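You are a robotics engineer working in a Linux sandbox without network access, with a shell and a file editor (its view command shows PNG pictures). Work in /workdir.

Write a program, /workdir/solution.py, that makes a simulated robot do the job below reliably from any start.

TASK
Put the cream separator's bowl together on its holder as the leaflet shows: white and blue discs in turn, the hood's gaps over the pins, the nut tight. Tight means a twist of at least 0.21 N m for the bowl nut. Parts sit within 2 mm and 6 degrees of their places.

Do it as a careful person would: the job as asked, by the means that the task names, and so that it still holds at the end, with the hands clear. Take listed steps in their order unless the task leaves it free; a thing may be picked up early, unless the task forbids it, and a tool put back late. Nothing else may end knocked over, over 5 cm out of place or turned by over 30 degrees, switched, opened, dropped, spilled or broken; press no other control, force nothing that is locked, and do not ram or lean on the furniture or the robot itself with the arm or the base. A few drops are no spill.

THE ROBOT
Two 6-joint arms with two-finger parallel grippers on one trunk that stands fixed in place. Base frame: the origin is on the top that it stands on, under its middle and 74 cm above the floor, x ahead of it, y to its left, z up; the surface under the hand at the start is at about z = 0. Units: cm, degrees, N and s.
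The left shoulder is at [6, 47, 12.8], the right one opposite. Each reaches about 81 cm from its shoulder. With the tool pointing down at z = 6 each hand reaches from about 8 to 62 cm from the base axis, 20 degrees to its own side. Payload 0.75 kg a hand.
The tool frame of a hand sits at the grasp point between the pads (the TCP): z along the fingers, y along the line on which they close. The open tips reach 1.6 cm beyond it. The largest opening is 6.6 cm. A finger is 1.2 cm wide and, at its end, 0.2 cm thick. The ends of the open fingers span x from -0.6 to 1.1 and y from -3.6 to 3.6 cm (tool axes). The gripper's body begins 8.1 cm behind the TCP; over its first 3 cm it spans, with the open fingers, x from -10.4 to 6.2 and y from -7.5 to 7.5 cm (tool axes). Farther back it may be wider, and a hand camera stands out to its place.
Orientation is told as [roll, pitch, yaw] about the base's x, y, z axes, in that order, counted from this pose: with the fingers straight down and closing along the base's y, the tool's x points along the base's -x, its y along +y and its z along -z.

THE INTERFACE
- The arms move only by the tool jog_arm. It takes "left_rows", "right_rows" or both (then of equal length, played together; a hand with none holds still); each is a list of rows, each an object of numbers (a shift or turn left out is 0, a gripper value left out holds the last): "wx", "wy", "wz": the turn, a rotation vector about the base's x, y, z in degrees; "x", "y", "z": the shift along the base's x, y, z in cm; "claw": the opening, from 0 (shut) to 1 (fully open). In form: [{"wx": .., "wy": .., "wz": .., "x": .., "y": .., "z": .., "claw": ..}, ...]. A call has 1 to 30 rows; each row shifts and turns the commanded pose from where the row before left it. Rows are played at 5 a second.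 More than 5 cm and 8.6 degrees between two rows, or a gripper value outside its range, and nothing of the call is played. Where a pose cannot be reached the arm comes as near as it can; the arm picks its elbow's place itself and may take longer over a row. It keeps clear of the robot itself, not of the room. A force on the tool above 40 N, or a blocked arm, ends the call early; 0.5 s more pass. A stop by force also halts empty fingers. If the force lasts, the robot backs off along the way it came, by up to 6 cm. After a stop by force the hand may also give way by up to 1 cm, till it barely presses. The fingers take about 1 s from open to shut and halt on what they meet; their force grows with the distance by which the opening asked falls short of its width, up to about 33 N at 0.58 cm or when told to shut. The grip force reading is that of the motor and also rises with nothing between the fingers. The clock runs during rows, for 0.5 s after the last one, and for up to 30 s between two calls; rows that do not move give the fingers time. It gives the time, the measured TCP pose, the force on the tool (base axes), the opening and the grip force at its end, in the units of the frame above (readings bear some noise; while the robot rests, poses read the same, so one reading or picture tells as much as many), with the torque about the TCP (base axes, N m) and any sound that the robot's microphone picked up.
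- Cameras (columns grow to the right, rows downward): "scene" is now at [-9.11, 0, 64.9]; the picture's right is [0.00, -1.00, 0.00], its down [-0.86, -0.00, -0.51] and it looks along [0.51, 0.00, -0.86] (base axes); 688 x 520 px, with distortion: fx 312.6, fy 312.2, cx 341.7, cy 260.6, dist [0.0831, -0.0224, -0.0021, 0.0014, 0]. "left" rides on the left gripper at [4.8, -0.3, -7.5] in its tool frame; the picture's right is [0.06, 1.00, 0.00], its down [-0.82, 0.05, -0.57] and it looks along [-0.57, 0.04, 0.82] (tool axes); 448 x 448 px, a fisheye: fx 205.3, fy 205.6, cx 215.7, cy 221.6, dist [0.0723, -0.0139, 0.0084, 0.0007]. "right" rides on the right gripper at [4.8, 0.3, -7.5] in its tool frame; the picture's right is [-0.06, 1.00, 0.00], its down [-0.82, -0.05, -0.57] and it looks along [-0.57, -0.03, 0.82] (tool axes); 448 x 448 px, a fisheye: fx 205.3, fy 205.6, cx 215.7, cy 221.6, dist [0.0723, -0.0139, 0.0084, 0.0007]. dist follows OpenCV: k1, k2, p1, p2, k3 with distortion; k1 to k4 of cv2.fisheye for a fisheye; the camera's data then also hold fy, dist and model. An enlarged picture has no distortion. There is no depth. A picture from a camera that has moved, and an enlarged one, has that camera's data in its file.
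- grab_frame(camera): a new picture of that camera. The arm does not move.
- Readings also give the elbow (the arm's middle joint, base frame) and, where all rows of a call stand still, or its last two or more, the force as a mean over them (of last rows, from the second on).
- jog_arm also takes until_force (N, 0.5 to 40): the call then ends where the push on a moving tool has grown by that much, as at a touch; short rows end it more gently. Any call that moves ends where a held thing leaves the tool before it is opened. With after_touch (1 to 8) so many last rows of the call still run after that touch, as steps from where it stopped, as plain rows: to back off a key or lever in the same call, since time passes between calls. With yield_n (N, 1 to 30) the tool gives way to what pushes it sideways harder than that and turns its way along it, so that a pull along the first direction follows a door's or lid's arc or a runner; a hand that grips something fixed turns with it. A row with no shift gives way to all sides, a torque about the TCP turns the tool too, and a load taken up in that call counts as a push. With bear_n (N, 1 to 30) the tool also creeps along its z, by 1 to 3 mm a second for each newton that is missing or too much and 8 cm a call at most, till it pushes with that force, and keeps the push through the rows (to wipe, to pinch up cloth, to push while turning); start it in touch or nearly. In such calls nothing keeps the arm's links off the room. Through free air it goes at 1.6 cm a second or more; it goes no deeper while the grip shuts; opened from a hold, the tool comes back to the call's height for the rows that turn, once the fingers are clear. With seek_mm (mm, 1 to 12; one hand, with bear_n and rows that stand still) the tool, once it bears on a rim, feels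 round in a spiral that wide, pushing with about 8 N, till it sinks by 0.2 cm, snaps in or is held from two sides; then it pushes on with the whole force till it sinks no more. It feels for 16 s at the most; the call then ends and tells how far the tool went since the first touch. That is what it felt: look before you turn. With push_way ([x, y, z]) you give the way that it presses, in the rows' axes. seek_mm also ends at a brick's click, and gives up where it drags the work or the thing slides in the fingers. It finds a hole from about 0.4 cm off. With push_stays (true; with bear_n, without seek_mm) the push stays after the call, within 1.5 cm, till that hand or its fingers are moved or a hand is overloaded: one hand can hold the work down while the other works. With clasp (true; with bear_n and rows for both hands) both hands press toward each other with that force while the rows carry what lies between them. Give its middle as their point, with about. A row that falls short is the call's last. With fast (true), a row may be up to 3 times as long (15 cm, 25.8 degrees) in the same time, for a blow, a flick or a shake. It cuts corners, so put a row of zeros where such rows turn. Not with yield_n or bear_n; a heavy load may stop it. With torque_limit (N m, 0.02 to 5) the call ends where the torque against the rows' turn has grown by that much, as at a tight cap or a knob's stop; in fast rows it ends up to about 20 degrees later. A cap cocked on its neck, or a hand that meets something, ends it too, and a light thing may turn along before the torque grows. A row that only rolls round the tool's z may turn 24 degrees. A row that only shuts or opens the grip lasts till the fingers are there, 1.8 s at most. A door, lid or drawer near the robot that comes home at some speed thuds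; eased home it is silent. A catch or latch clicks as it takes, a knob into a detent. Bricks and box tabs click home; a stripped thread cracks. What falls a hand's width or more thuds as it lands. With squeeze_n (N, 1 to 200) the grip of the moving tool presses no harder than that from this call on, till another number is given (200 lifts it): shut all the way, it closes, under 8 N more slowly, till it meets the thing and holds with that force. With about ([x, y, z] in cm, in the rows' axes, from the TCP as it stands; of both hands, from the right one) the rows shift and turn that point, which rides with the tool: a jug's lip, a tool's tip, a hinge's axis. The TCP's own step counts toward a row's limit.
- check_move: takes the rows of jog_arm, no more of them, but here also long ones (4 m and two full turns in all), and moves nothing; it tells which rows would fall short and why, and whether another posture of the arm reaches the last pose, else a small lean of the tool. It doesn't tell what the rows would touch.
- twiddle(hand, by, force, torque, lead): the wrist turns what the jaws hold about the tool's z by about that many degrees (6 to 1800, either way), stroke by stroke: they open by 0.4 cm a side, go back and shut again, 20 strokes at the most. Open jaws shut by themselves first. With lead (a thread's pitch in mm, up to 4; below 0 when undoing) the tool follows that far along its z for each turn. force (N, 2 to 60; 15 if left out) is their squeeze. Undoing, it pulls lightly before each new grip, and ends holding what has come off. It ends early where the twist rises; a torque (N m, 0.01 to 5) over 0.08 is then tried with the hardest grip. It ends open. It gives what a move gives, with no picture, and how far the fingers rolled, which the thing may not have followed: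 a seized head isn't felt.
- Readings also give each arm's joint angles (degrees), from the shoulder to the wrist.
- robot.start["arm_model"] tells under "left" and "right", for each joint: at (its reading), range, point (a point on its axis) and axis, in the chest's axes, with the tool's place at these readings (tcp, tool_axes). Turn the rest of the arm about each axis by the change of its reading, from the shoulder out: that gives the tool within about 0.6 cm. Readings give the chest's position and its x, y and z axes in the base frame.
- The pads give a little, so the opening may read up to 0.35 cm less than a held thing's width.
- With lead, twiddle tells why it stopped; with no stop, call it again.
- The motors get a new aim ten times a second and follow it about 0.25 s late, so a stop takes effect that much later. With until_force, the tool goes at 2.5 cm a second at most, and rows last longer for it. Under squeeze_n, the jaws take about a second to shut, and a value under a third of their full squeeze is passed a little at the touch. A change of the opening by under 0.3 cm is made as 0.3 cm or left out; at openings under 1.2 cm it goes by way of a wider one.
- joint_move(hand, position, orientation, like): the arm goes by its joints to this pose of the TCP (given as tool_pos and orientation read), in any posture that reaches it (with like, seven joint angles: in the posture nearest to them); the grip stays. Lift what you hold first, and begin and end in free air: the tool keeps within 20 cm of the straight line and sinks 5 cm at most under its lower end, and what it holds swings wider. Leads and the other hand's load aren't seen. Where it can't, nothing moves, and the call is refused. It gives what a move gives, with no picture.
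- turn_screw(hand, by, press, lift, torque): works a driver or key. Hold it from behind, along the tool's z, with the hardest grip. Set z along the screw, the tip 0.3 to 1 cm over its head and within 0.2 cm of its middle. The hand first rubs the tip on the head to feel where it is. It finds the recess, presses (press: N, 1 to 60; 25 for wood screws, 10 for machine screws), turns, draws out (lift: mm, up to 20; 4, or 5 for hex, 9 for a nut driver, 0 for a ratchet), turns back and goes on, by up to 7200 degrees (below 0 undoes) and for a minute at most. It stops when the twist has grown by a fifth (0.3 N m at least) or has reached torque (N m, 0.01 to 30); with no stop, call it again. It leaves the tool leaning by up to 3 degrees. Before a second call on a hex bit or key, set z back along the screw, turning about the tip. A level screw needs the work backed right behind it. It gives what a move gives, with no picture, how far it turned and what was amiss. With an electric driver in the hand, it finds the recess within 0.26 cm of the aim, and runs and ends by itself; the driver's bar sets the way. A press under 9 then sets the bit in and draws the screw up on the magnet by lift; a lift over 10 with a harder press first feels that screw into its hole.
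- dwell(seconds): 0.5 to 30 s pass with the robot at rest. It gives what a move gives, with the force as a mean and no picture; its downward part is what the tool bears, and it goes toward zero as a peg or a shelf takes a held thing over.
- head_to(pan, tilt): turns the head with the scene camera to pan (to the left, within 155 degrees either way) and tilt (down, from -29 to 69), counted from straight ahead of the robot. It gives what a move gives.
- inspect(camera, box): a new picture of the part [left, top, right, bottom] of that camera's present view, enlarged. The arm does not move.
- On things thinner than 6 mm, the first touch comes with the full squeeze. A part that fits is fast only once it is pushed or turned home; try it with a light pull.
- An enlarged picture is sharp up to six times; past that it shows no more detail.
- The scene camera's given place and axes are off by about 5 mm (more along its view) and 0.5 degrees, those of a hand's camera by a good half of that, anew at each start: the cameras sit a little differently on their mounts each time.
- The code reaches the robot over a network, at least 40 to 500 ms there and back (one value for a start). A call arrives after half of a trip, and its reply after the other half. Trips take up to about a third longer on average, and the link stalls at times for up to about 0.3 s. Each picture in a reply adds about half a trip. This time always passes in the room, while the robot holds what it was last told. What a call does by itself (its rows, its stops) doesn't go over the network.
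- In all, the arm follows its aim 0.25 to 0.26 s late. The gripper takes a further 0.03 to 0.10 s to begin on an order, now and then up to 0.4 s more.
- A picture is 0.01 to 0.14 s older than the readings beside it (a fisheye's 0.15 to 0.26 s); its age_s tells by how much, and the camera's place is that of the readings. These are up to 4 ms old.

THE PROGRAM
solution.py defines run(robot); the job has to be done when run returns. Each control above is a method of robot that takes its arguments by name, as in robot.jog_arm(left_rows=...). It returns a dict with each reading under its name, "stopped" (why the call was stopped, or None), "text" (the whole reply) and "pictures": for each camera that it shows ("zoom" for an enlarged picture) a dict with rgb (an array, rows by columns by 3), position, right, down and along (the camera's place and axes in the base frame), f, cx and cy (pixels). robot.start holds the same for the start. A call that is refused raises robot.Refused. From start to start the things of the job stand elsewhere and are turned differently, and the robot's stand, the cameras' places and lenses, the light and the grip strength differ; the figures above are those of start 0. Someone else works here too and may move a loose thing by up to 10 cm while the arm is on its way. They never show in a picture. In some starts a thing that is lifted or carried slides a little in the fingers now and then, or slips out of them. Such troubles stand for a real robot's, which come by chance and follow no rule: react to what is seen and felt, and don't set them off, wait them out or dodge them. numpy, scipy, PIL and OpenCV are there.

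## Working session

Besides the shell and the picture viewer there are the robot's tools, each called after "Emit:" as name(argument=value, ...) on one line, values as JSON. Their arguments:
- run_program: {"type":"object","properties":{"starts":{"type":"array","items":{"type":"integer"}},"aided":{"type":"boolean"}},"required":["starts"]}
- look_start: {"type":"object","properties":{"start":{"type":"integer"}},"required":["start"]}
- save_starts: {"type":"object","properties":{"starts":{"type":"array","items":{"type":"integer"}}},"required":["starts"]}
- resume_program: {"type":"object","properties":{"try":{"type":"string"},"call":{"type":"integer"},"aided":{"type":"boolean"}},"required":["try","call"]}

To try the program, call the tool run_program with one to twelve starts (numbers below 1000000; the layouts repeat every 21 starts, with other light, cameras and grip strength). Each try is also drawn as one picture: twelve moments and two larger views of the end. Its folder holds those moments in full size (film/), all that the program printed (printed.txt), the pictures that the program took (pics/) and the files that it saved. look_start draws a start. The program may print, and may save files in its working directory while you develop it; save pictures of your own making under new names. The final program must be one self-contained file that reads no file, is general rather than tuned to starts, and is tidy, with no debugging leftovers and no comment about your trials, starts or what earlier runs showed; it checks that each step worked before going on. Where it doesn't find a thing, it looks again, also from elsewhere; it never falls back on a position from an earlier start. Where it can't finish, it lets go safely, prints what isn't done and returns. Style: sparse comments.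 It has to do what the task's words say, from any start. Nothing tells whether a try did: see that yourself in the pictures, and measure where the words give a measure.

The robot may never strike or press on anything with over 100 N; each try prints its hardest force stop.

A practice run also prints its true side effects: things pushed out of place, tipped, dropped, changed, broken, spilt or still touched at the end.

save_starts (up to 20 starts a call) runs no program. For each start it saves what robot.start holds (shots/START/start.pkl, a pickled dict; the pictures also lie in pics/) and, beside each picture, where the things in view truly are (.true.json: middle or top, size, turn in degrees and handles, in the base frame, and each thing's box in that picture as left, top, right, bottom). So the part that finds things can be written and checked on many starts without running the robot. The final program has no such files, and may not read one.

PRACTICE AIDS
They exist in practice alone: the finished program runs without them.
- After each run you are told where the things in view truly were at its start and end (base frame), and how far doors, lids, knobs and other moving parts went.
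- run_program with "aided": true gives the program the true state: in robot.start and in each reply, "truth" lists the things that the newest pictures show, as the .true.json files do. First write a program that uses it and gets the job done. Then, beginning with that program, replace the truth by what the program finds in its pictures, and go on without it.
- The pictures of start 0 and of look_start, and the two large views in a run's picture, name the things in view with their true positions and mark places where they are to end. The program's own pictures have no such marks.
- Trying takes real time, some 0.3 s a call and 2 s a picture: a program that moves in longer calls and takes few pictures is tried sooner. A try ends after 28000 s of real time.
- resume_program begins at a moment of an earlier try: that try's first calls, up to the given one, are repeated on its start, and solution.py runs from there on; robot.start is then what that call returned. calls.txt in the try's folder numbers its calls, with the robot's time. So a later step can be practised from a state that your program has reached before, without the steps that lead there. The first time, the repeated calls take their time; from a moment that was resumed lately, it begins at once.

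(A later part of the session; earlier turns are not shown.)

```bash
cd /workdir && sed -n 1,105p src/c_view.py
```

```text
# ------------------------------------------------------------------ seeing

def ramp(values, zero, one):
    return np.clip((values - zero) / (one - zero), 0, 1)


class View:
    """A picture with its lens and its camera's pose."""

    def __init__(self, picture):
        self.rgb, self.model, self.dist = picture["rgb"], picture.get("model"), picture.get("dist")
        self.f = np.array([picture["f"], picture.get("fy", picture["f"])])
        self.c = np.array([picture["cx"], picture["cy"]])
        u, _, v = np.linalg.svd(np.array([picture[k] for k in ("right", "down", "along")]).T)
        self.T = frame(u @ v, picture["position"])
        self.hand = np.eye(4)
        self.tone = np.sqrt(cv2.GaussianBlur(self.rgb.astype(np.float32), (0, 0), 0.6) + 8)
        self.slopes, self.tints = {}, {}

    def project(self, X):
        P = (X - self.T[:3, 3]) @ self.T[:3, :3]
        if self.model == "fisheye":
            r = np.maximum(np.hypot(P[..., 0], P[..., 1]), 1e-9)
            t, k = np.arctan2(r, P[..., 2]), self.dist
            q = np.minimum(t * t, 3)
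            t = t * (1 + q * (k[0] + q * (k[1] + q * (k[2] + q * k[3]))))
            return P[..., :2] * (t / r)[..., None] * self.f + self.c
        x, y = (P[..., k] / np.maximum(P[..., 2], 1e-3) for k in (0, 1))
        if self.model == "radial":
            k1, k2, p1, p2, k3 = self.dist
            q = np.minimum(x * x + y * y, 2.5)
            g = 1 + q * (k1 + q * (k2 + q * k3))
            x, y = (x * g + 2 * p1 * x * y + p2 * (q + 2 * x * x),
                    y * g + 2 * p2 * x * y + p1 * (q + 2 * y * y))
        return np.stack([x, y], -1) * self.f + self.c

    def ground(self, uv, z):
        """Where the ray through a pixel meets the level z."""
        d = (np.asarray(uv, float) - self.c) / self.f
        for _ in range(12):
            t = norm(d) + 1e-9
            way = self.T[:3, :3] @ (np.r_[d * np.sin(t) / t, np.cos(t)] if self.model == "fisheye" else np.r_[d, 1])
            d = d + 0.7 * (uv - self.project(self.T[:3, 3] + way)) / self.f
        return self.T[:3, 3] + way * (z - self.T[2, 3]) / way[2]

    def shows(self, uv, margin=4):
        h, w = self.rgb.shape[:2]
        ok = (uv > margin).all(-1) & (uv[..., 0] < w - margin) & (uv[..., 1] < h - margin)
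        if self.model == "fisheye":
            ok &= norm((uv - self.c) / self.f, axis=-1) < 1.17
        return ok

    @staticmethod
    def sample(image, uv):
        flat = np.clip(uv, -9, 9999).reshape(-1, 2).astype(np.float32)
        grid = np.resize(flat, (len(flat) // 512 + 1, 512, 2))
        out = cv2.remap(image, grid, None, cv2.INTER_LINEAR, borderMode=cv2.BORDER_REPLICATE)
        return out.reshape(-1, *image.shape[2:])[:len(flat)].reshape(*uv.shape[:-1], *image.shape[2:])

    def agreement(self, uv, n, blur):
        """How far the picture has an edge across n at each of these pixels, from -1 to 1."""
        if blur not in self.slopes:
            gx, gy = (cv2.Sobel(self.tone, cv2.CV_32F, a, 1 - a) / 8 for a in (1, 0))
            field = np.dstack([(gx * gx - gy * gy).sum(2), 2 * (gx * gy).sum(2), (gx * gx + gy * gy).sum(2)])
            field = cv2.GaussianBlur(field, (0, 0), 0.7)
            field = field[..., :2] / (field[..., 2:] + 0.08)
            self.slopes[blur] = cv2.GaussianBlur(field, (0, 0), blur) if blur else field
        g = self.sample(self.slopes[blur], uv)
        return g[..., 0] * (n[..., 0] ** 2 - n[..., 1] ** 2) + g[..., 1] * 2 * n[..., 0] * n[..., 1]

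    def tint(self, colour):
        """How far each pixel has this colour, from 0 to 1."""
        if not self.tints:
            soft = self.tone ** 2 - 8
            c = np.log(soft + 6)
            red, blue, light = c[..., 0] - c[..., 1], c[..., 2] - c[..., 1], c.mean(2)
            lit = light >= min(3.6, light.max())
            light = light - np.median(light[lit])
            cool = blue - red - np.clip(np.median((blue - red)[lit]) + 0.43, -0.2, 0)
            grey, glare = ramp(cool, 0.45, 0.25), ramp(soft[..., 1], 215, 250)
            self.tints = {"brass": ramp(blue - 0.45 * glare, -0.5, -0.75), "blue": ramp(cool, 0.25, 0.5),
                          "red": ramp(red, 0.6, 0.85) * ramp(blue, -0.9, -0.6), "black": ramp(light, -0.4, -0.8),
                          "white": ramp(cool, -0.38, -0.22) * ramp(light, -0.4, 0) * grey,
                          "steel": ramp(cool + 0.3 * light, -0.5, 0.1) * ramp(light, -0.8, -0.3) * grey}
        return self.tints[colour]

    def scale(self, p):
        return self.f[0] / norm(p - self.T[:3, 3])

    def crossings(self, uv, n, reach):
        """Offsets and strengths of the edges met along the normals."""
        s = np.arange(-reach - 1, reach + 1.01, 0.5)
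        line = uv[:, None] + n[:, None] * s[:, None]
        side = np.c_[-n[:, 1], n[:, 0]][:, None]
        left, mid, right = (self.sample(self.tone, line + k * side) for k in (-1.2, 0, 1.2))
        tone = (left + mid + right) / 3
        g = norm(tone[:, 2:] - tone[:, :-2], axis=2)
        along = norm(left - right, axis=2)[:, 2:-2] / 2.4
        a, b, c = g[:, :-2], g[:, 1:-1], g[:, 2:]
        strength = np.where((b >= a) & (b > c) & (b > 1.5 * along), b, 0)
        return s[2:-2] + np.clip(0.25 * (a - c) / np.minimum(a - 2 * b + c, -1e-6), -0.3, 0.3), strength

    def place(self, body):
```

```bash
cd /workdir && cat src/e_room.py
```

```text
# -------------------------------------------------------------------- room

ORDER = ["base", "ring", "cone"] + ["white disc", "blue disc"] * 4 + ["white disc", "top disc", "hood", "nut"]
SPINDLE_TOP, STEP_TOP, FOOT_RADIUS = 12.0, 3.5, 10.5
# Where each part rests at first (height, tilts to try) and the likeness that leaves no doubt about it.
RESTS = {"base": (0, (0, 11, 22), 0.52), "ring": (1.3, (0,), 0.68), "cone": (0, (0, 11, 22), 0.6),
         "white disc": (2, (0,), 0.8), "blue disc": (2, (0,), 0.6), "top disc": (2, (0,), 0.6),
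         "hood": (0, (0, 11), 0.6), "nut": (0, (0,), 0.62)}
# The tilts that a fallen part may have.
LEANING, TOPPLED, OVERTURNED = (0, 11, 22, 33, 44), (88, 98, 108, 118), (136, 147, 158, 169, 180)
FALLS = {"ring": [LEANING], "nut": [LEANING[:3]], "white disc": [LEANING, OVERTURNED],
         "blue disc": [LEANING, OVERTURNED], "top disc": [LEANING, TOPPLED, OVERTURNED]}


def block(T, low, high, radius=0.0, x=0.0, y=0.0):
    """An obstacle: a prism along T's z whose plan is a rectangle grown by a radius."""
    return inv(T @ frame(p=UP * (low + high) / 2)), np.array([x, y, (high - low) / 2]), radius


def rod(a, b, radius, x=0.0):
    return block(frame(swing(UP, unit(b - a)), a), 0, norm(b - a) + radius, radius, x)


def clearance(blocks, poses, balls):
    """How far the balls, carried to each of the poses, stay from the blocks."""
    poses = np.array(poses)
    P = balls[:, :3] @ poses[:, :3, :3].transpose(0, 2, 1) + poses[:, None, :3, 3]
    least = np.full(P.shape[:2], np.inf)
    for back, half, radius in blocks:
        x, y, z = np.moveaxis(abs(apply(back, P)) - half, 2, 0)
        plan = np.hypot(np.maximum(x, 0), np.maximum(y, 0)) + np.minimum(np.maximum(x, y), 0) - radius
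        least = np.minimum(least, np.hypot(np.maximum(plan, 0), np.maximum(z, 0)) + np.minimum(np.maximum(plan, z), 0))
    return least - balls[:, 3]


class Room:
    """What stands on the bench, as far as the cameras have shown it."""

    def __init__(self, robot, arms):
        self.robot, self.arms = robot, arms
        self.holder = self.machine = self.leaflet = None
        self.boards, self.ring_rest, self.parts, self.stack, self.blanks, self.fallen = [], [], [], [], [], set()

    def enlarged(self, whole, points):
        uv = whole.project(points)
        box = np.clip(np.r_[uv.min(0), uv.max(0)], 0, whole.rgb.shape[1::-1] * 2)
        if min(box[2:] - box[:2]) < 40:
            return whole
        return View(self.robot.inspect(camera="scene", box=[int(v) for v in box])["pictures"]["zoom"])

    def survey(self, pan=0):
        """Looks over the bench with the head's camera."""
        self.robot.head_to(pan=pan, tilt=54)
        whole = View(self.robot.grab_frame(camera="scene")["pictures"]["scene"])
        views = [self.enlarged(whole, grid(xs, ys, (0, 8)))
                 for xs in ((-4, 29), (24, 60)) for ys in ((-70, -20), (-24, 24), (20, 70))]
        if self.holder is None:
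            self.holder = next((b for b in find(views, HOLDER_KIND) if b.support > 0.5), None)
            if self.holder is None:
                return
            self.holder.T, self.holder.sigma = upright(self.holder.p * (1, 1, 0), yaw_of(self.holder.T)), np.zeros(6)
        self.machine = self.machine or self.find_machine(whole)
        self.leaflet = self.leaflet or self.find_leaflet(whole)
        for kind in KINDS.values():
            self.find_parts(views, kind)
        if len(self.boards) < 2 and not self.stack:
            self.boards = [b for b in map(self.find_board, (1, -1)) if b]

    def missing(self, kind):
        """How many parts of this kind are neither in the bowl nor surely seen."""
        have = self.stack + [arm.held for arm in self.arms if arm.held] + [b for b in self.parts if b.sure]
        return ORDER.count(kind.name) - sum(b.kind is kind for b in have)

    def known(self, kind, without=None):
        """The parts whose places one of this kind cannot share; a ring may lie over any loose one."""
        return self.stack + [b for b in self.parts if b.sure and b is not without and kind.shape is not RING]

    def search(self, views, kind, count, covers, without=None):
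        """The parts of a kind that these views show, apart from those known; a fallen one may lie anyhow."""
        rests, known = [RESTS[kind.name][:2]], self.known(kind, without)
        if kind in self.fallen:
            rests += itertools.product((0, 1.2), FALLS.get(kind.name, [LEANING, TOPPLED]))
        found = [b for rest in rests for b in find(views, kind, *rest, count, known, [*covers, *self.stack])]
        for body in found:
            body.support -= 0.06 * (kind.colour == "steel" and tilt_of(body.T) > 30)
        bulk = np.c_[kind.bulk, np.zeros(len(kind.bulk))]
        found = [b for b in found if clearance(self.fixtures()[1:], [b.T], bulk).min() > -2.5]
        return sorted(found, key=lambda b: -b.support)

    def find_parts(self, views, kind, covers=()):
        """Adds the missing parts of a kind, doubtful ones too, where these views show them best."""
        count = self.missing(kind)
        if count <= 0:
            return
        found = self.search(views, kind, count + len(self.blanks), covers)
        for body in found:
            blanks = [tried for k, p, tried in self.blanks if k is kind and norm((p - body.p)[:2]) < 3]
            body.support -= 0.2 * len(blanks)
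            body.sure, body.tried = body.support > RESTS[kind.name][2], list(blanks[-1]) if blanks else []
        doubtful = [b for b in self.parts if b.kind is kind and not b.sure]
        known, best = self.known(kind), []
        for body in sorted(found + doubtful, key=lambda b: -b.support):
            if body.support > 0.25 and all(norm((body.p - b.p)[:2]) > 3 for b in known + best):
                best.append(body)
        self.parts = [b for b in self.parts if b not in doubtful] + best[:count]

    def forget(self, part, place):
        self.parts.remove(part)
        self.blanks.append((part.kind, place, part.tried))

    def pegs(self):
        return [p for b in self.boards for p in apply(b.T, pegs(np.sign(b.p[1] - self.holder.p[1])))]

    def on_peg(self, part):
        return any(norm((p - part.p)[:2]) < 1.5 for p in self.pegs())

    def astray(self, part):
        return part.kind in self.fallen and not self.on_peg(part)

    def off_axis(self, p):
        return norm((p - self.holder.p)[:2])

    def find_board(self, side):
        discs = np.array([b.p[:2] for b in self.parts if "disc" in b.kind.name and b.sure
                          and side * (b.p[1] - self.holder.p[1]) > 0])
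        if len(discs) < 4:
            return None

        def misses(T):
            offsets = discs[:, None] - apply(T, pegs(side))[:, :2]
            return offsets[np.arange(len(discs)), norm(offsets, axis=2).argmin(1)]
        poses = [upright((*disc, 2) - rot(UP * yaw) @ peg, yaw)
                 for yaw in rad(np.arange(0, 360, 1.5)) for peg in pegs(side) for disc in discs[:2]]
        T = min(poses, key=lambda T: (np.minimum(norm(misses(T), axis=1), 2) ** 2).sum())
        T[:2, 3] += np.median(misses(T), axis=0)
        return Body(board(side), T, spread(0, 1.5, 0.3, 0)) if np.median(norm(misses(T), axis=1)) < 0.7 else None

    def find_machine(self, whole):
        machine = next((b for b in find([whole], MACHINE_KIND) if b.support > 0.35), None)
        if machine is None:
            return None
        view = self.enlarged(whole, machine.p + grid((-14, 14), (-14, 14), (0, 20)))
        fit(view, [machine], reaches=(8, 6, 4, 3))

        def spouts(T):
            lines = [ends + side * unit(np.cross(ends[1] - ends[0], ends[0] - view.T[:3, 3]))
                     for ends in apply(T, SPOUTS) for side in (0.95, -0.95)]
            X, D, _ = view.outline(Body(Shape([], lines=lines), np.eye(4)), [machine], 2)
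            return view.agreement(*view.normals(np.eye(4), X, D), 1).sum() / np.sqrt(len(X) + 30) if len(X) else 0
        machine.T = max((upright(machine.p * (1, 1, 0), yaw) for yaw in rad(np.arange(0, 360, 2))), key=spouts)
        return machine

    def find_leaflet(self, whole):
        best, steps = (0.5, None), grid([0], [0], [0], span(14, 0.5), span(28, 0.5), [0])
        for yaw in rad(np.arange(-130, -49, 4)):
            leaflet = Body(LEAFLET, upright(self.holder.p + (25, 0, 0), yaw), spread(0, 3, 1, 0.1))
            scores = scan(whole, *edge_points(whole, [leaflet], [], 100), leaflet.p, steps, 1.5)
            if scores.max() > best[0]:
                leaflet.T = nudged(leaflet.T, steps[scores.argmax()])
                best = scores.max(), leaflet
        if best[1]:
            fit(whole, [best[1]])
        return best[1]

    def fixtures(self):
        """The obstacles that stay put, the bench first; those known only from afar are grown by their doubt."""
        mast = frame(p=(-1, 0, 0))
        out = [block(mast, -9, -0.5, 200), block(mast, 0, 70, 4.5), block(mast, 0, 2, 7)]
        for arm in self.arms:
            foot = frame(p=arm.shoulder * (1, 1, 0))
            out += [block(foot, 0, 1.5, FOOT_RADIUS), block(foot, 0, 6, 7), block(foot, 0, 16, 5)]
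        if self.holder:
            out.append(block(self.holder.T, 0, 1, 0, 5.2, 3.6))
        if self.machine:
            T = self.machine.T
            out += [block(T, 0, 3, 9.2), block(T, 0, 12, 7), block(T, 11, 20, 8.4), block(T, 23.5, 35, 12.5)]
            out += [rod(a, b, 2.2) for a, b in apply(T, SPOUTS)]
        if self.leaflet:
            T = self.leaflet.T
            out += [block(T @ frame(rot([-0.497, 0, 0])), 0, 31, 1.2, 21), block(T @ frame(p=(0, 11, 0)), 0, 2, 0, 21, 9)]
        return out + [block(b.T, 0, 0.9, 0, 13.8, 9) for b in self.boards]

    def blocks(self, without=None):
        """All obstacles, the bench first, but for one part that is to be taken."""
        out = self.fixtures()
        out += [block(frame(p=p), -2, 2.5, 1.1) for p in self.pegs() if not without or norm((p - without.p)[:2]) > 1.5]
        in_bowl = without and self.stack and self.off_axis(without.p) < 3
        for body in self.parts + ([] if in_bowl else self.stack):
            if body is not without:
                profile = body.kind.profile
                out += [block(body.T, z0, z1, max(r0, r1)) for (r0, z0), (r1, z1) in zip(profile, profile[1:])]
        return out + [block(self.holder.T, 0, SPINDLE_TOP + 0.5, 0.7)] * bool(in_bowl)

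    def route(self, arm, B, anyhow=False):
        """The best way to a pose, over and around the obstacles; with anyhow, even one that is not quite free."""
        A, balls, blocks = arm.T, arm.balls(), self.blocks()

        def via(T, height, back):
            inward = (arm.shoulder - T[:3, 3]) * (1, 1, 0)
            rise = max(0, height - (apply(T, balls[:, :3])[:, 2] - balls[:, 3]).min())
            return frame(T[:3, :3], T[:3, 3] + UP * rise + unit(inward) * np.clip(norm(inward) - 22, 0, back))
        ways = [arm.arc(A, B)] if norm((A - B)[:3, 3]) < 6 else []
        for height, out, into in grid((8.5, 14.5, 21), (0, 7, 18), (0, 7, 18)):
            A1, B1 = via(A, height, out), via(B, height, into)
            ways.append(arm.line(A, A1, 2.5) + arm.arc(A1, B1) + arm.line(B1, B, 2.5))
        ends = clearance(blocks, [A, B], balls).min(0)
        wanted, least = np.minimum(ends, 3), np.minimum(ends - 0.6, 0.3)
        rated = []
        for way in ways:
            room = clearance(blocks, way, balls)
            steps = norm(np.diff([T[:3, 3] for T in [A, *way]], axis=0), axis=1) + 0.3
            cost = 0.1 * len(way) + steps @ (np.maximum(wanted - room, 0) ** 2).max(1)
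            cost += max(0, max(map(arm.stretch, way)) - max(58, arm.stretch(A), arm.stretch(B))) * 10
            rated.append((cost, (room > least).all(), way))
        rated.sort(key=lambda r: r[0])
        for _, free, way in rated:
            if free and clearance(blocks, [arm.forearm(T) for T in way], FOREARM_BALLS).min() > 0:
                return way
        if anyhow:
            return rated[0][2]
        raise Trouble(f"no free way for the {arm.side} arm")
```

```bash
cd /workdir && sed -n 1,330p src/f_job.py
```

```text
# --------------------------------------------------------------------- job

STEEP = 0.55
# How far the tool can lean to set a part down, and the tilt from which that part still comes to rest upright.
LEAN_RANGE, RIGHTING_TILT = (-65, 80), 63


def approach(T):
    """Where the hand comes to a part from: along its axis, or from above if it lies on its side."""
    return T[:3, 2] * np.sign(T[2, 2]) if abs(T[2, 2]) > STEEP else UP


def righting(in_hand):
    """The tool's lean that brings a held part most nearly upright, and the tilt that then remains."""
    needed = deg(np.arctan2(-in_hand[0, 2], -in_hand[2, 2]))
    lean = np.clip(needed, *LEAN_RANGE)
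    return lean, needed - lean


def handy(in_hand):
    """Whether a part that is held like this can be put in the bowl."""
    return -25 < righting(in_hand)[0] < 47


class Grip:
    """How a part is held and set down.

    The pads meet it at a height on its axis, depth behind the tips, and show its width.
    Its foot is lined up at each of the stops, and let go at end over its seat if it lags by less than slack.
    Each of the tries is a turn about its grip, in the holder's axes, with which it is offered to the seat.
    """

    def __init__(self, height, depth, lean, opening, force, width, stops, end, shut=0.0, slack=0.45, tries=((0, 0, 0),)):
        self.height, self.depth, self.lean, self.opening, self.shut = height, depth, lean, opening, shut
        self.force, self.width, self.stops, self.end, self.slack = force, width, stops, end, slack
        self.tries = [(0, 0, 0), *tries]

    def pose(self, T, yaw, lean):
        R = swing(UP, approach(T)) @ heading(yaw, lean)
        return frame(R, apply(T, UP * self.height) - R @ (np.clip(lean / 60, 0, 0.24), 0, TIP - self.depth))

    def across(self):
        """The grip for the same part when it lies on its side."""
        return Grip(self.height + 0.55, 0.6, -15, self.opening, self.force, self.width, self.stops, self.end)


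OFF_A_PEG = Grip(0.12, 0.5, 20, 6.6, 12, 5.9, [12.4], 0.6)
OFF_THE_BENCH = Grip(0.12, 0.16, 0, 6.6, 12, 5.9, [12.4], 0.5)
FEELING = [(0, 0, 0), (0, 1.5, 0), (0, -1.5, 0), (1.5, 0, 0), (-1.5, 0, 0), (0, 0, 6), (0, 0, -6)]
GRIPS = {"base": Grip(5, 0.1, 15, 3.5, 200, 1.3, [3.2], -0.4, tries=FEELING),
         "ring": Grip(0.2, 0.18, 0, 4.4, 8, 5.4, [12.8, 4.9], 0.4, shut=6.0),
         "cone": Grip(3.6, 0.1, 20, 4.5, 15, 2.0, [12.4], 0.0),
         "white disc": OFF_A_PEG, "blue disc": OFF_A_PEG,
         "top disc": Grip(2.5, 0.1, 20, 5, 15, 2.77, [12.4], 0.3),
         "hood": Grip(6.15, 0.1, 20, 5.5, 200, 3.62, [12.4, 5.5], -0.5, slack=0.27, tries=FEELING),
         "nut": Grip(0.45, 0.1, 0, 4.8, 20, 2.97, [12.5], -0.5)}
# The height of each part's foot in the bowl; the nut's before it is turned.
SEATS = [1.4, 3.2, 3.5] + [3.6 + 0.34 * k for k in range(9)] + [6.7, 3.6, 11.65]
NUT_HOME = 10.8
KEYED = ("base", "hood")


class Job:
    def __init__(self, robot):
        self.arms = [Arm(robot, side) for side in ("left", "right")]
        self.room = Room(robot, self.arms)
        self.arm, self.taken, self.released = self.arms[0], None, None

    # Getting about.

    @staticmethod
    def home(arm, bearing=None):
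        bearing = rad(20) * np.sign(arm.shoulder[1]) if bearing is None else bearing
        return frame(heading(bearing), (*(arm.shoulder[:2] + 24 * np.array([np.cos(bearing), np.sin(bearing)])), 24))

    def nearest(self, p):
        """The arm that reaches a place from straight above with most ease."""
        return min(self.arms, key=lambda arm: arm.stretch(frame(DOWN, p)))

    def withdraw(self, arm):
        """Parks an arm before anything is known of the room: straight back first, then aside."""
        self.arm, back = arm, self.home(arm, arm.bearing(arm.T[:3, 3]))
        arm.follow(arm.arc(arm.T, back) + arm.arc(back, self.home(arm)))

    def park(self, arm):
        if arm.distance(self.home(arm)) > 5:
            arm.offset = arm.usual_offset
            arm.follow(self.room.route(arm, self.home(arm), anyhow=True))

    def travel(self, arm, T, opening=None):
        if arm is not self.arm:
            self.park(self.arm)
        self.arm, arm.offset, arm.wide = arm, arm.usual_offset, opening or arm.wide
        arm.follow(self.room.route(arm, T), opening=opening)
        if arm.distance(T) > 4:
            raise Trouble(f"the {arm.side} arm fell short of its aim")

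    def rise(self, arm):
        """Lifts the hand and its load straight up till they are clear of what they stood in."""
        balls, T = arm.balls(), arm.T
        low = (apply(T, balls[:, :3])[:, 2] - balls[:, 3]).min()
        clear = SPINDLE_TOP + 0.8 if self.room.holder and self.room.off_axis(T[:3, 3]) < 8 else min(low + 4, 8)
        if clear > low + 0.3:
            arm.move(raised(T, clear - low))

    # Looking.

    def survey(self):
        room = self.room
        for pan in (0, 25, -25):
            if not (room.holder and room.machine and room.leaflet and len(room.boards) == 2):
                room.survey(pan)
        if room.holder is None:
            raise Trouble("the holder is not to be seen")
        room.ring_rest = [block(b.T, -2, 0, 4) for b in room.parts if b.shape is RING]

    def calibrate(self, arm):
        """Learns how far the arm's readings are off, from a look at the holder and the boards."""
        room = self.room
        for lean, height in ((20, 14), (12, 17), (28, 16)):
            self.travel(arm, frame(heading(arm.bearing(room.holder.p), lean), room.holder.p + UP * height))
            view, cover = arm.picture(), [arm.cover()]
            marks = [Body(HOLDER, room.holder.T, spread(0, 1, 0, 0))] + [b.copy() for b in room.boards]
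            turns = grid(*[span(rad(8), rad(0.6))] * 2, span(rad(6), rad(2)), [0], [0], [0])
            shift_camera(view, marks, marks + cover, turns, 1.5)
            fit(view, marks, spread(3, 3, 2, 2), cover, (8, 6, 5, 4))
            shift_camera(view, marks, marks + cover, shifts(1, 0.1, 0.4))
            fit(view, marks, spread(1.5, 1.5, 1, 1), cover)
            if all(b.support > 0.6 for b in marks if b.seen > 30) and marks[0].seen > 30:
                arm.seen_at(view.T @ view.hand)
                arm.usual_offset = arm.offset
                room.holder.T, room.boards = marks[0].T, marks[1:]
                return
            if marks[0].support > 0.7:
                room.boards = [b for b, mark in zip(room.boards, marks[1:]) if mark.support > 0.4 or mark.seen <= 30]
        raise Trouble(f"the {arm.side} hand's camera does not make out the holder")

    @staticmethod
    def follow_part(view, part, others, reach):
        """Fits a part that lies within reach of where it is thought to be; gives its likeness."""
        if reach > 1:
            shift_body(view, part, others, shifts(reach, reach / 16, 1.2, turn=20 * (abs(part.T[2, 2]) < STEEP)), 2.0)
        shift_body(view, part, others, shifts(min(reach, 0.8), 0.06, 0.4, 0.2))
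        fit(view, [part], None, others)
        return likeness(view, part, others)

    @staticmethod
    def look_closer(arm, view, part, others, turn):
        """Fits a part in an enlarged picture, trying turns of up to so many degrees either way."""
        view = arm.enlarged(view, apply(view.place(part), part.kind.bulk))
        fit(view, [part], None, others, (6, 4))
        turn_body(view, part, others, span(min(rad(turn), part.kind.period / 2), rad(1)))
        fit(view, [part], None, others, (4, 3, 2, 2))

    def sight(self, arm, part, reach):
        """Looks at a loose part from the hand, and around for it if it does not show well there."""
        room, view, before = self.room, arm.picture(), part.p.copy()
        others = [arm.cover()] + [b for b in room.parts + room.stack if b is not part and norm((b.p - part.p)[:2]) < 12]
        part.sigma = spread(2, 3, 0.6, 0.5)
        score, astray = self.follow_part(view, part, others, reach), reach > 1 and room.astray(part)
        if astray:
            refine(view, part, others, 10)
            score = likeness(view, part, others)
        if score < 0.55 or astray:
            for body in room.search([view], part.kind, 1, others[:1], part):
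                if body.support > max(score + 0.02 + 0.02 * norm(body.p - before), 0.45):
                    part.T, score = body.T, body.support
        if score < 0.55:
            room.fallen.add(part.kind)
        if score < 0.4:
            room.forget(part, before)
            raise Trouble(f"the {part.kind.name} is not where it was seen")
        part.sure = True
        if reach > 1 and part.kind.period:
            self.look_closer(arm, view, part, others, 90)

    def check_hold(self, arm, view, others, turn=0):
        """Finds how the held part sits in the fingers now."""
        held = arm.held
        if abs(arm.opening - held.grip.width) > 0.5:
            raise Trouble(f"the {held.kind.name} has left the fingers")
        others, slid = [arm.cover(), *others], held.copy()
        score = self.follow_part(view, held, others, 0.4)
        if score < 0.55:
            tool, T = view.T @ view.hand, view.place(slid)
            moves = grid(span(rad(20), rad(2)), span(1, 0.1), span(1, 0.1))
            turns, lever = moves[:, :1] * tool[:3, 1], T[:3, 3] - apply(tool, UP * TIP)
            steps = np.c_[turns, Rotation.from_rotvec(turns).apply(lever) - lever + moves[:, 1:] @ tool[:3, ::2].T]
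            shift_body(view, slid, others, steps)
            better = self.follow_part(view, slid, others, 0.2)
            if better > score:
                held.T, score = slid.T, better
        if score < 0.3:
            raise Trouble(f"the {held.kind.name} does not show in the fingers")
        if turn and held.kind.period:
            self.look_closer(arm, view, held, others, turn)

    def watch(self, arm, part=None, turn=0):
        """Looks at the bowl and corrects the arm's pose and the held part's by it; gives the view and what is in it."""
        arm.offset = arm.usual_offset
        room, view, cover = self.room, arm.picture(), [b for b in (arm.cover(), arm.held, part) if b]
        for reach, needed in ((0.8, 0.52), (2, 0.4)):
            view.T, marks = arm.T @ arm.mount, [b.copy() for b in (room.holder, *room.stack)]
            planks = [Body(PLANK, b.T, spread(0, 1, 0.3, 0)) for b in room.boards]
            shift_camera(view, marks, marks + cover, shifts(reach, reach / 16, 0.4 * reach, 0.2 * reach), reach)
            fit(view, marks + planks, spread(0.4, 0.3, 0.15, 0.15), cover)
            if sum(b.seen * (b.support - needed) for b in marks) > 0:
                break
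        else:
            raise Trouble("the bowl does not look as it should")
        arm.seen_at(view.T @ view.hand)
        if arm.held:
            self.check_hold(arm, view, marks, turn)
        return view, marks + cover

    def locate(self, kind):
        """A loose part of this kind; looks again, and from elsewhere, till one is surely seen."""
        room = self.room
        sweep = [(arm, bearing, radius) for radius in (26, 44) for bearing in (-25, 20, 65) for arm in self.arms]
        for place in (0, 25, -25, *sweep, None):
            parts = [b for b in room.parts if b.kind is kind and (b.sure or place is None)]
            if parts:
                return min(parts, key=lambda b: norm(b.p - self.arm.shoulder) + 2 * room.off_axis(b.p) + 50 * len(b.tried)
                           + 99 * ((b.p - room.holder.p)[1] * self.arm.shoulder[1] < 0) - 300 * (room.off_axis(b.p) < 8))
            if place:
                room.fallen.add(kind)
            if isinstance(place, int):
                self.park(self.arm)
                room.survey(place)
            elif place:
                arm, bearing = place[0], rad(place[1]) * -np.sign(place[0].shoulder[1])
                p = arm.shoulder[:2] + place[2] * np.array([np.cos(bearing), np.sin(bearing)])
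                T = frame(heading(bearing, -10), (*p, 19))
                if abs(p[1]) < 62 and clearance(room.blocks(), [T], arm.balls()).min() > 3 and self.within_reach(arm, [T]):
                    self.travel(arm, T, FULL_OPENING)
                    room.find_parts([arm.picture()], kind, [arm.cover()])
        raise Trouble(f"no {kind.name} is to be seen")

    # Taking a part.

    def goal(self, kind, in_hand, z, yaw):
        """The tool's pose that has a part upright over the holder, with the hand turned about to yaw."""
        seat = upright((*self.room.holder.p[:2], z), yaw_of((self.room.stack or [self.room.holder])[0].T))
        turn = wrap(yaw - yaw_of((seat @ inv(in_hand))[:3, :3] @ DOWN))
        return seat @ upright((0, 0, 0), np.pi * round(turn / np.pi) if kind.name in KEYED else turn) @ inv(in_hand)

    def grip_for(self, part):
        grip = GRIPS[part.kind.name]
        if part.T[2, 2] <= STEEP:
            return OFF_A_PEG if part.T[2, 2] < -STEEP else grip.across()
        return OFF_THE_BENCH if part.shape is DISC and self.room.astray(part) else grip

    def over(self, part, G, less=0.0):
        """The pose over a part from which the open fingers come down to G."""
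        grip, floor = self.grip_for(part), SPINDLE_TOP + 1 if self.room.off_axis(part.p) < 6 else 5.6
        height = max(part.kind.height + 1.5, 3.5, floor - part.p[2]) - grip.height + grip.depth
        return frame(G[:3, :3], G[:3, 3] + approach(part.T) * ((height if part.T[2, 2] > STEEP else 4.5) - less))

    def choose_grip(self, part, habit):
        """The arm, yaw and lean that take a part with room to spare and can set it down, too."""
        room, grip, kind = self.room, self.grip_for(part), part.kind
        yaws = yaw_of(part.T) + rad(np.arange(30, 390, 60)) if kind.shape is NUT else rad(np.arange(0, 360, 10))
        leans = [lean for lean in range(grip.lean - 30, 21 if kind.shape is RING else 41, 10) if lean >= -15]
        standing, choices, poses, costs = part.T[2, 2] > STEEP, [], [], []
        if not standing:
            leans = range(-45, 46, 15)
        elif kind.shape not in (RING, NUT):
            leans += [-35, 52, 62]
        if abs(part.T[2, 2]) <= STEEP:
            yaws = np.arctan2(part.T[1, 2], part.T[0, 2]) + np.array([0, np.pi])

        def alike(a, b):
            return a[0] is b[0] and abs(wrap(a[1] - b[1])) < rad(25) and abs(a[2] - b[2]) <= 10
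        for arm, yaw, lean in itertools.product(self.arms, yaws, leans):
            G = grip.pose(part.T, yaw, lean)
            way = self.over(part, G), self.over(part, G, 1.5), G
            cost, in_hand = max(arm.strain(way[0]), arm.strain(G)) + 0.3 * (arm is not self.arm), inv(G) @ part.T
            if cost < 500:
                if standing:
                    goal = self.goal(kind, in_hand, grip.stops[0] + 1, arm.bearing(room.holder.p))
                    cost += ((lean - grip.lean) / 8) ** 2 + (min(arm.strain(goal), 80) if handy(in_hand) else 20)
                else:
                    cost += (lean / 30) ** 2 + (righting(in_hand)[1] / 12) ** 2
                cost += 2 * sum(alike((arm, yaw, lean), choice) for choice in part.tried)
                choices.append((arm, yaw, lean))
                poses.append(way)
                costs.append(cost + habit * min(arm.distance(way[0]), 6))
        if choices:
            balls = hand_balls(grip.opening)
            free = clearance(room.blocks(part), np.concatenate(poses), balls).reshape(len(poses), 3, -1).min(1)
            costs += 6 * np.maximum(np.minimum(balls[:, 3], 2) - free, 0).max(1) ** 2 + 500 * (free.min(1) < -1)
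        for _ in range(80):
            if not choices or costs.min() > 500:
                break
            best = costs.argmin()
            if choices[best][0] is not self.arm:
                self.park(self.arm)
            if self.within_reach(choices[best][0], poses[best]):
                return choices[best]
            costs += [1.5 * alike(choice, choices[best]) for choice in choices]
            costs[best] = np.inf
        room.forget(part, part.p)
        raise Trouble(f"the {kind.name} lies out of reach")

    def within_reach(self, arm, way):
        inward = unit((arm.shoulder - way[-1][:3, 3]) * (1, 1, 0))
        try:
            return arm.reaches([*self.room.route(arm, way[0]), *way, nudged(way[-1], np.r_[0, 0, 0, 0.5 * inward])])
        except Trouble:
            return False

    def pick(self, part):
        kind, in_bowl = part.kind, self.room.off_axis(part.p) < 5
        for look in range(6):
            arm, yaw, lean = self.choose_grip(part, 0.3 * look ** 2)
            part.tried.append((arm, yaw, lean))
            grip = self.grip_for(part)
            ready = self.over(part, grip.pose(part.T, yaw, lean))
            if look and arm.distance(ready) < 2:
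                break
            self.travel(arm, ready, grip.opening)
            self.sight(arm, part, 2.5)
            part.tried.pop()
        else:
            raise Trouble(f"the hand does not come to rest over the {kind.name}")
        arm.settle(self.over(part, grip.pose(part.T, yaw, lean), 0.5), 0.12)
        arm.move(grip.pose(part.T, yaw, lean))
        self.sight(arm, part, 0.8)
```

```bash
cd /workdir && sed -n 330,640p src/f_job.py
```

```text
        self.sight(arm, part, 0.8)
        G = grip.pose(part.T, yaw, lean)
        if arm.distance(G) < 1.6:
            arm.settle(G, 0.1, 3)
        if arm.distance(G) > 0.6:
            raise Trouble(f"the fingers do not come round the {kind.name}")
        arm.claw(grip.shut, grip.force)
        if abs(arm.opening - grip.width) > 0.45:
            if in_bowl:
                self.room.parts.remove(part)
                self.released = part
            raise Trouble(f"the fingers missed the {kind.name}")
        self.room.parts.remove(part)
        arm.held = Body(kind.shape, inv(arm.T) @ part.T, np.r_[rad([3, 5, 3]), 0.25, 0.2, 0.25], kind, True)
        arm.held.grip, self.taken = grip, part
        outward = (part.p - arm.shoulder) * (1, 1, 0)
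        under_foot = kind.radius + FOOT_RADIUS + 1 - norm(outward)
        if under_foot > 0 and not self.room.on_peg(part):
            arm.move(nudged(arm.T, np.r_[0, 0, 0, (under_foot + 0.5) * unit(outward) + 0.2 * UP]), 0.5, free=False)
        arm.move(self.over(part, arm.T) if in_bowl else raised(arm.T, 4))
        self.check_hold(arm, arm.picture(), [], 20)

    # Putting it on.

    def aim(self, arm, z, offer):
        held, holder = arm.held, self.room.holder
        T = self.goal(held.kind, held.T, z, yaw_of(arm.T[:3, :3] @ DOWN))
        if arm.strain(T) > 500:
            raise Trouble(f"the {held.kind.name} has slid too far in the fingers")
        pivot = raised(holder.T, z + held.grip.height)
        return pivot @ frame(rot(rad(offer))) @ inv(pivot) @ T

    def align(self, arm, z, within, offer=(0, 0, 0)):
        for look in range(5):
            self.watch(arm, turn=12 if look == 0 else 0)
            T = self.aim(arm, z, offer)
            if norm(gap(T, arm.T) * (4, 4, 4, 1, 1, 0.3)) < 1.3 * within:
                return
            arm.settle(T, within, height=0.3)
        if arm.distance(T) > 0.4:
            raise Trouble(f"the {arm.held.kind.name} does not come over the bowl's middle")

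    def lower(self, arm, z, offer=(0, 0, 0)):
        """Lowers the held part toward a height; gives the height that its foot is then seen at."""
        T = self.aim(arm, z, offer)
        arm.move(T, np.clip(arm.distance(T) / 5, 0.4, 1.5), free=False)
        self.watch(arm)
        return (arm.T @ arm.held.T)[2, 3]

    def put_on(self, arm):
        room, kind, grip = self.room, arm.held.kind, arm.held.grip
        seat, last = SEATS[len(room.stack)], grip.stops[-1]
        above = self.goal(kind, arm.held.T, grip.stops[0] + 1, arm.bearing(room.holder.p))
        if arm.strain(above) > 500 or not handy(arm.held.T) or self.taken.T[2, 2] <= STEEP:
            self.set_down(arm)
            raise Trouble(f"the {kind.name} needs another grip")
        self.travel(arm, above)
        for stop in grip.stops[:-1]:
            self.align(arm, stop, 0.2 if kind.shape is RING else 0.1)
            if self.lower(arm, last) > last + 0.8:
                raise Trouble(f"the {kind.name} sticks on the way down")
        for count, offer in enumerate(grip.tries):
            self.align(arm, last, 0.07, offer)
            if self.lower(arm, seat + grip.end, offer) < seat + max(grip.end, 0) + grip.slack + 0.04 * count:
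                return self.let_go(arm)
            arm.move(self.aim(arm, last, offer), free=False)
        raise Trouble(f"the {kind.name} does not go down to its seat")

    def let_go(self, arm):
        self.released = Body(arm.held.shape, arm.T @ arm.held.T, kind=arm.held.kind)
        self.open_up(arm)

    def open_up(self, arm):
        arm.held = None
        arm.relax()
        arm.claw(arm.wide)
        self.rise(arm)

    def free_spot(self, arm):
        """The tool's pose that has the held part just over a free spot, upright if it can be, or else on its head."""
        room, balls, (lean, tilt) = self.room, arm.balls(), righting(arm.held.T)
        lean = lean if abs(tilt) < RIGHTING_TILT else wrap(lean + tilt + 180, 360)
        height = 0.4 - (balls[:, :3] @ heading(0, lean)[2] - balls[:, 3]).min()
        spots = grid(np.arange(8, 50, 3), span(42, 3), rad(np.arange(0, 360, 30)))
        poses = [frame(heading(yaw, lean), (x, y, height)) for x, y, yaw in spots]
        poses = [G for G in poses if arm.strain(G) < 20 and arm.stretch(G) > 24 and 24 < norm(G[:3, 3] - arm.shoulder) < 52]
        free = clearance(room.blocks()[1:] + room.ring_rest, poses, balls).min(1)
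        costs = [arm.strain(G) + 0.05 * room.off_axis(G[:3, 3]) for G in poses] + np.maximum(5 - free, 0) ** 2
        for best in np.argsort(costs)[:40]:
            if free[best] > 0.5 and self.within_reach(arm, [raised(poses[best], 4), poses[best]]):
                return poses[best], abs(tilt) < RIGHTING_TILT
        raise Trouble(f"there is no room to set the {arm.held.kind.name} down")

    def set_down(self, arm):
        """Sets the held part down on a free spot, from where it can be taken with a better grip."""
        part, (G, stands) = self.taken, self.free_spot(arm)
        self.travel(arm, raised(G, 4))
        arm.settle(raised(G, 3), 0.1)
        arm.move(G, 0.8, free=False)
        T = G @ arm.held.T
        p = apply(T, part.kind.middle) * (1, 1, 0)
        part.T = upright(p, yaw_of(T)) if stands else frame(DOWN, p + UP * part.kind.height)
        self.room.fallen.add(part.kind)
        self.room.parts.append(part)
        self.open_up(arm)

    @staticmethod
    def see_ring(arm, view, ring, others):
        """Finds a ring that lies round the spindle, and places it as if the base stood right in the holder's middle."""
        holder, base, cover = others
        view, base.sigma = arm.enlarged(view, apply(ring.T, ring.kind.bulk)), spread(0, 1, 0.15, 0)
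        fit(view, [holder, base], spread(0.2, 0.2, 0.12, 0.2), [cover], (10, 8, 6, 4, 3, 2))
        shift_ring(view, ring, others, shifts(2.4, 0.1))
        shift_ring(view, ring, others, shifts(0.12, 0.02))
        ring.support = likeness(view, ring, others)
        ring.T[:2, 3] += (holder.p - base.p)[:2]

    def ease_ring(self, ring):
        """Spreads the fingers inside a ring that rides on the base's step, and so pushes it off into its seat."""
        middle, grip = self.room.holder.p, GRIPS["ring"]
        arm, way = self.nearest(middle), unit((middle - ring.p) * (1, 1, 0))
        R = heading(arm.bearing(middle) + wrap(np.arctan2(way[0], -way[1]) - arm.bearing(middle), np.pi))
        G = frame(R, middle + UP * STEP_TOP - R @ (0.25, 0, TIP))
        self.travel(arm, raised(G, 10), 3)
        arm.settle(raised(G, 9.5), 0.2)
        arm.move(raised(G, 1.5))
        self.watch(arm, ring)
        arm.settle(raised(G, 1.2), 0.1, height=0.3)
        arm.claw(2.2)
        arm.move(raised(G, -0.15), 0.4, free=False)
        G[2, 3] = arm.T[2, 3] + 0.06
        arm.move(G, free=False)
        arm.claw(grip.width)
        arm.move(frame(R, G[:3, 3] + 0.25 * way), free=False)
        arm.claw(grip.opening)
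        self.rise(arm)

    def seated(self, arm, view, part, others, play):
        """Fits a part that ought to be in its seat; tells whether it is."""
        if part.shape is RING:
            self.see_ring(arm, view, part, others)
            return part.support > 0.3 and self.room.off_axis(part.p) < play
        height = part.p[2]
        fit(view, [part], None, others, (3, 2, 2, 1.5))
        shown = likeness(view, part, others) > 0.48
        if shown and part.kind.period:
            self.look_closer(arm, view, part, others, 30 if part.shape is NUT else 10)
            shown = part.support > 0.5
        part.support = likeness(view, part, others)
        return shown and part.p[2] < height + 0.5 and self.room.off_axis(part.p) < 0.4 and tilt_of(part.T) < 5

    def check_seat(self, arm, play=0.14):
        """Takes the part that left the fingers into the bowl if it is seen in its seat, or else looks where it lies."""
        room, kind, yaw = self.room, self.released.kind, yaw_of(self.released.T)
        seat = np.r_[room.holder.p[:2], SEATS[len(room.stack)]]
        if room.off_axis(self.released.p) < 5:
            part = Body(kind.shape, upright(seat, yaw), spread(1.5, 3, 0.15, 0.15), kind)
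            view, others = self.watch(arm, part)
            others.remove(part)
            if self.seated(arm, view, part, others, play):
                part.T, part.sigma = upright(seat, yaw_of(part.T)), spread(0.2, 0.5, 0.03, 0.02)
                room.stack.append(part)
                self.released = None
                return
            if kind.shape is RING and part.support > 0.2 and play < 0.235:
                self.ease_ring(part)
                return self.check_seat(self.arm, play + 0.017)
            for height in np.arange(seat[2] + 0.6, SPINDLE_TOP + 0.5, 1.2):
                body = Body(kind.shape, upright(np.r_[seat[:2], height], yaw), spread(4, 3, 0.4, 0.5), kind)
                self.follow_part(view, body, others, 0.8)
                refine(view, body, others, 10)
                body.support = likeness(view, body, others)
                part = max(part, body, key=lambda b: b.support)
            if part.support > 0.45:
                part.sure, part.tried = True, []
                room.parts.append(part)
        self.released = None
        if room.missing(kind):
            room.fallen.add(kind)
            self.park(arm)
            room.survey()
        raise Trouble(f"the {kind.name} is not in its seat")

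    def recover(self):
        """Gets the hand clear after a step that went wrong."""
        arm = self.arm
        if not arm.held:
            return self.open_up(arm)
        arm.relax()
        try:
            self.check_hold(arm, arm.picture(), [])
        except Trouble:
            return self.let_go(arm)
        self.rise(arm)

    def attempt(self, step, *arguments):
        for failures in range(12):
            try:
                if failures:
                    self.recover()
                if failures in (4, 8) and self.arm.held:
                    self.set_down(self.arm)
                return step(*arguments)
            except Trouble as trouble:
                print(f"Setback: {trouble}")
                last = trouble
        raise last

    def add(self, kind):
        if not self.released:
            if not self.arm.held:
                self.pick(self.locate(kind))
            self.put_on(self.arm)
        self.check_seat(self.arm)

    # The nut.

    def see_nut(self, arm, nut, turn):
        nut.sigma = spread(0.5, 4, 0.2, 0.2)
        view, others = self.watch(arm, nut)
        if self.follow_part(view, nut, others, 0.4) < 0.35:
            raise Trouble("the nut does not show on the spindle")
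        if turn:
            self.look_closer(arm, view, nut, others, turn)

    def take_nut(self, arm, nut, force):
        """Brings the open fingers square to the nut's flats, and shuts them."""
        grip = GRIPS["nut"]
        for look in range(4):
            self.see_nut(arm, nut, 30 if look == 0 else 0)
            yaw = yaw_of(arm.T[:3, :3] @ DOWN)
            G = grip.pose(upright(nut.p), yaw + wrap(yaw_of(nut.T) + np.pi / 2 - yaw, np.pi / 3), 0)
            if arm.distance(G) < 0.13:
                break
            if arm.T[2, 3] > G[2, 3] + 1.5:
                arm.settle(raised(G, 1.4), 0.15)
            arm.settle(G, 0.07, 3)
        arm.relax()
        arm.claw(0, force)
        if abs(arm.opening - grip.width) > 0.3:
            raise Trouble("the fingers missed the nut's flats")

    def tighten(self, nut):
        """Runs the nut down stroke by stroke, and pulls it tight with a margin over the wrist's friction."""
        grip, frictions, snug = GRIPS["nut"], [0.1], False
        arm = self.nearest(nut.p)
        yaw = arm.bearing(nut.p) + rad(120)
        yaw += wrap(yaw_of(nut.T) + np.pi / 2 - yaw, np.pi / 3)
        self.travel(arm, self.over(nut, grip.pose(nut.T, yaw, 0)), FULL_OPENING)
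        for _ in range(16):
            self.take_nut(arm, nut, 200 if snug else 15)
            start, tight = deg(arm.twist(arm.T)), False
            if snug:
                twists = []
                while len(twists) < 20 and not tight and arm.opening < grip.width + 0.2:
                    arm.roll(3, 1)
                    twists.append(arm.reply[arm.side + "_wrist_torque"][2] - np.median(frictions))
                    tight = twists[-1] > 0.45 or sum(twist > 0.3 for twist in twists) > 3
                snug = arm.opening > grip.width + 0.2
            else:
                snug = not arm.roll(start + 160, torque_limit=0.1)
                frictions += [] if snug else [abs(arm.reply[arm.side + "_wrist_torque"][2])]
            end = deg(arm.twist(arm.T))
            arm.relax()
            arm.claw(FULL_OPENING)
            nut.T = upright((*self.room.holder.p[:2], max(NUT_HOME, nut.p[2] - 0.15 * (start - end) / 360)),
                            yaw_of(nut.T) - rad(start - end))
            if tight:
                break
            arm.roll(-60 * np.floor(((30 if snug else 150) - end) / 60))
        else:
            raise Trouble("the nut does not come tight")
        self.rise(arm)
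        if nut.p[2] > NUT_HOME + 0.3:
            raise Trouble("the nut is tight but not down on the hood")

    def assemble(self):
        for arm in self.arms[::-1]:
            self.attempt(self.withdraw, arm)
        self.attempt(self.survey)
        for arm in self.arms[::-1]:
            self.attempt(self.calibrate, arm)
        for name in ORDER:
            self.attempt(self.add, KINDS[name])
        self.attempt(self.tighten, self.room.stack.pop())

    def stand_back(self):
        """Leaves nothing in the fingers and the hands clear."""
        if self.arm.held:
            self.set_down(self.arm)
        self.park(self.arm)


def run(robot):
    job = Job(robot)
    try:
        job.assemble()
    except Trouble as trouble:
        print(f"Not done: {', '.join(ORDER[len(job.room.stack):])} ({trouble})")
    try:
        job.attempt(job.stand_back)
    except Trouble as trouble:
        print(f"The hands are not clear: {trouble}")
```

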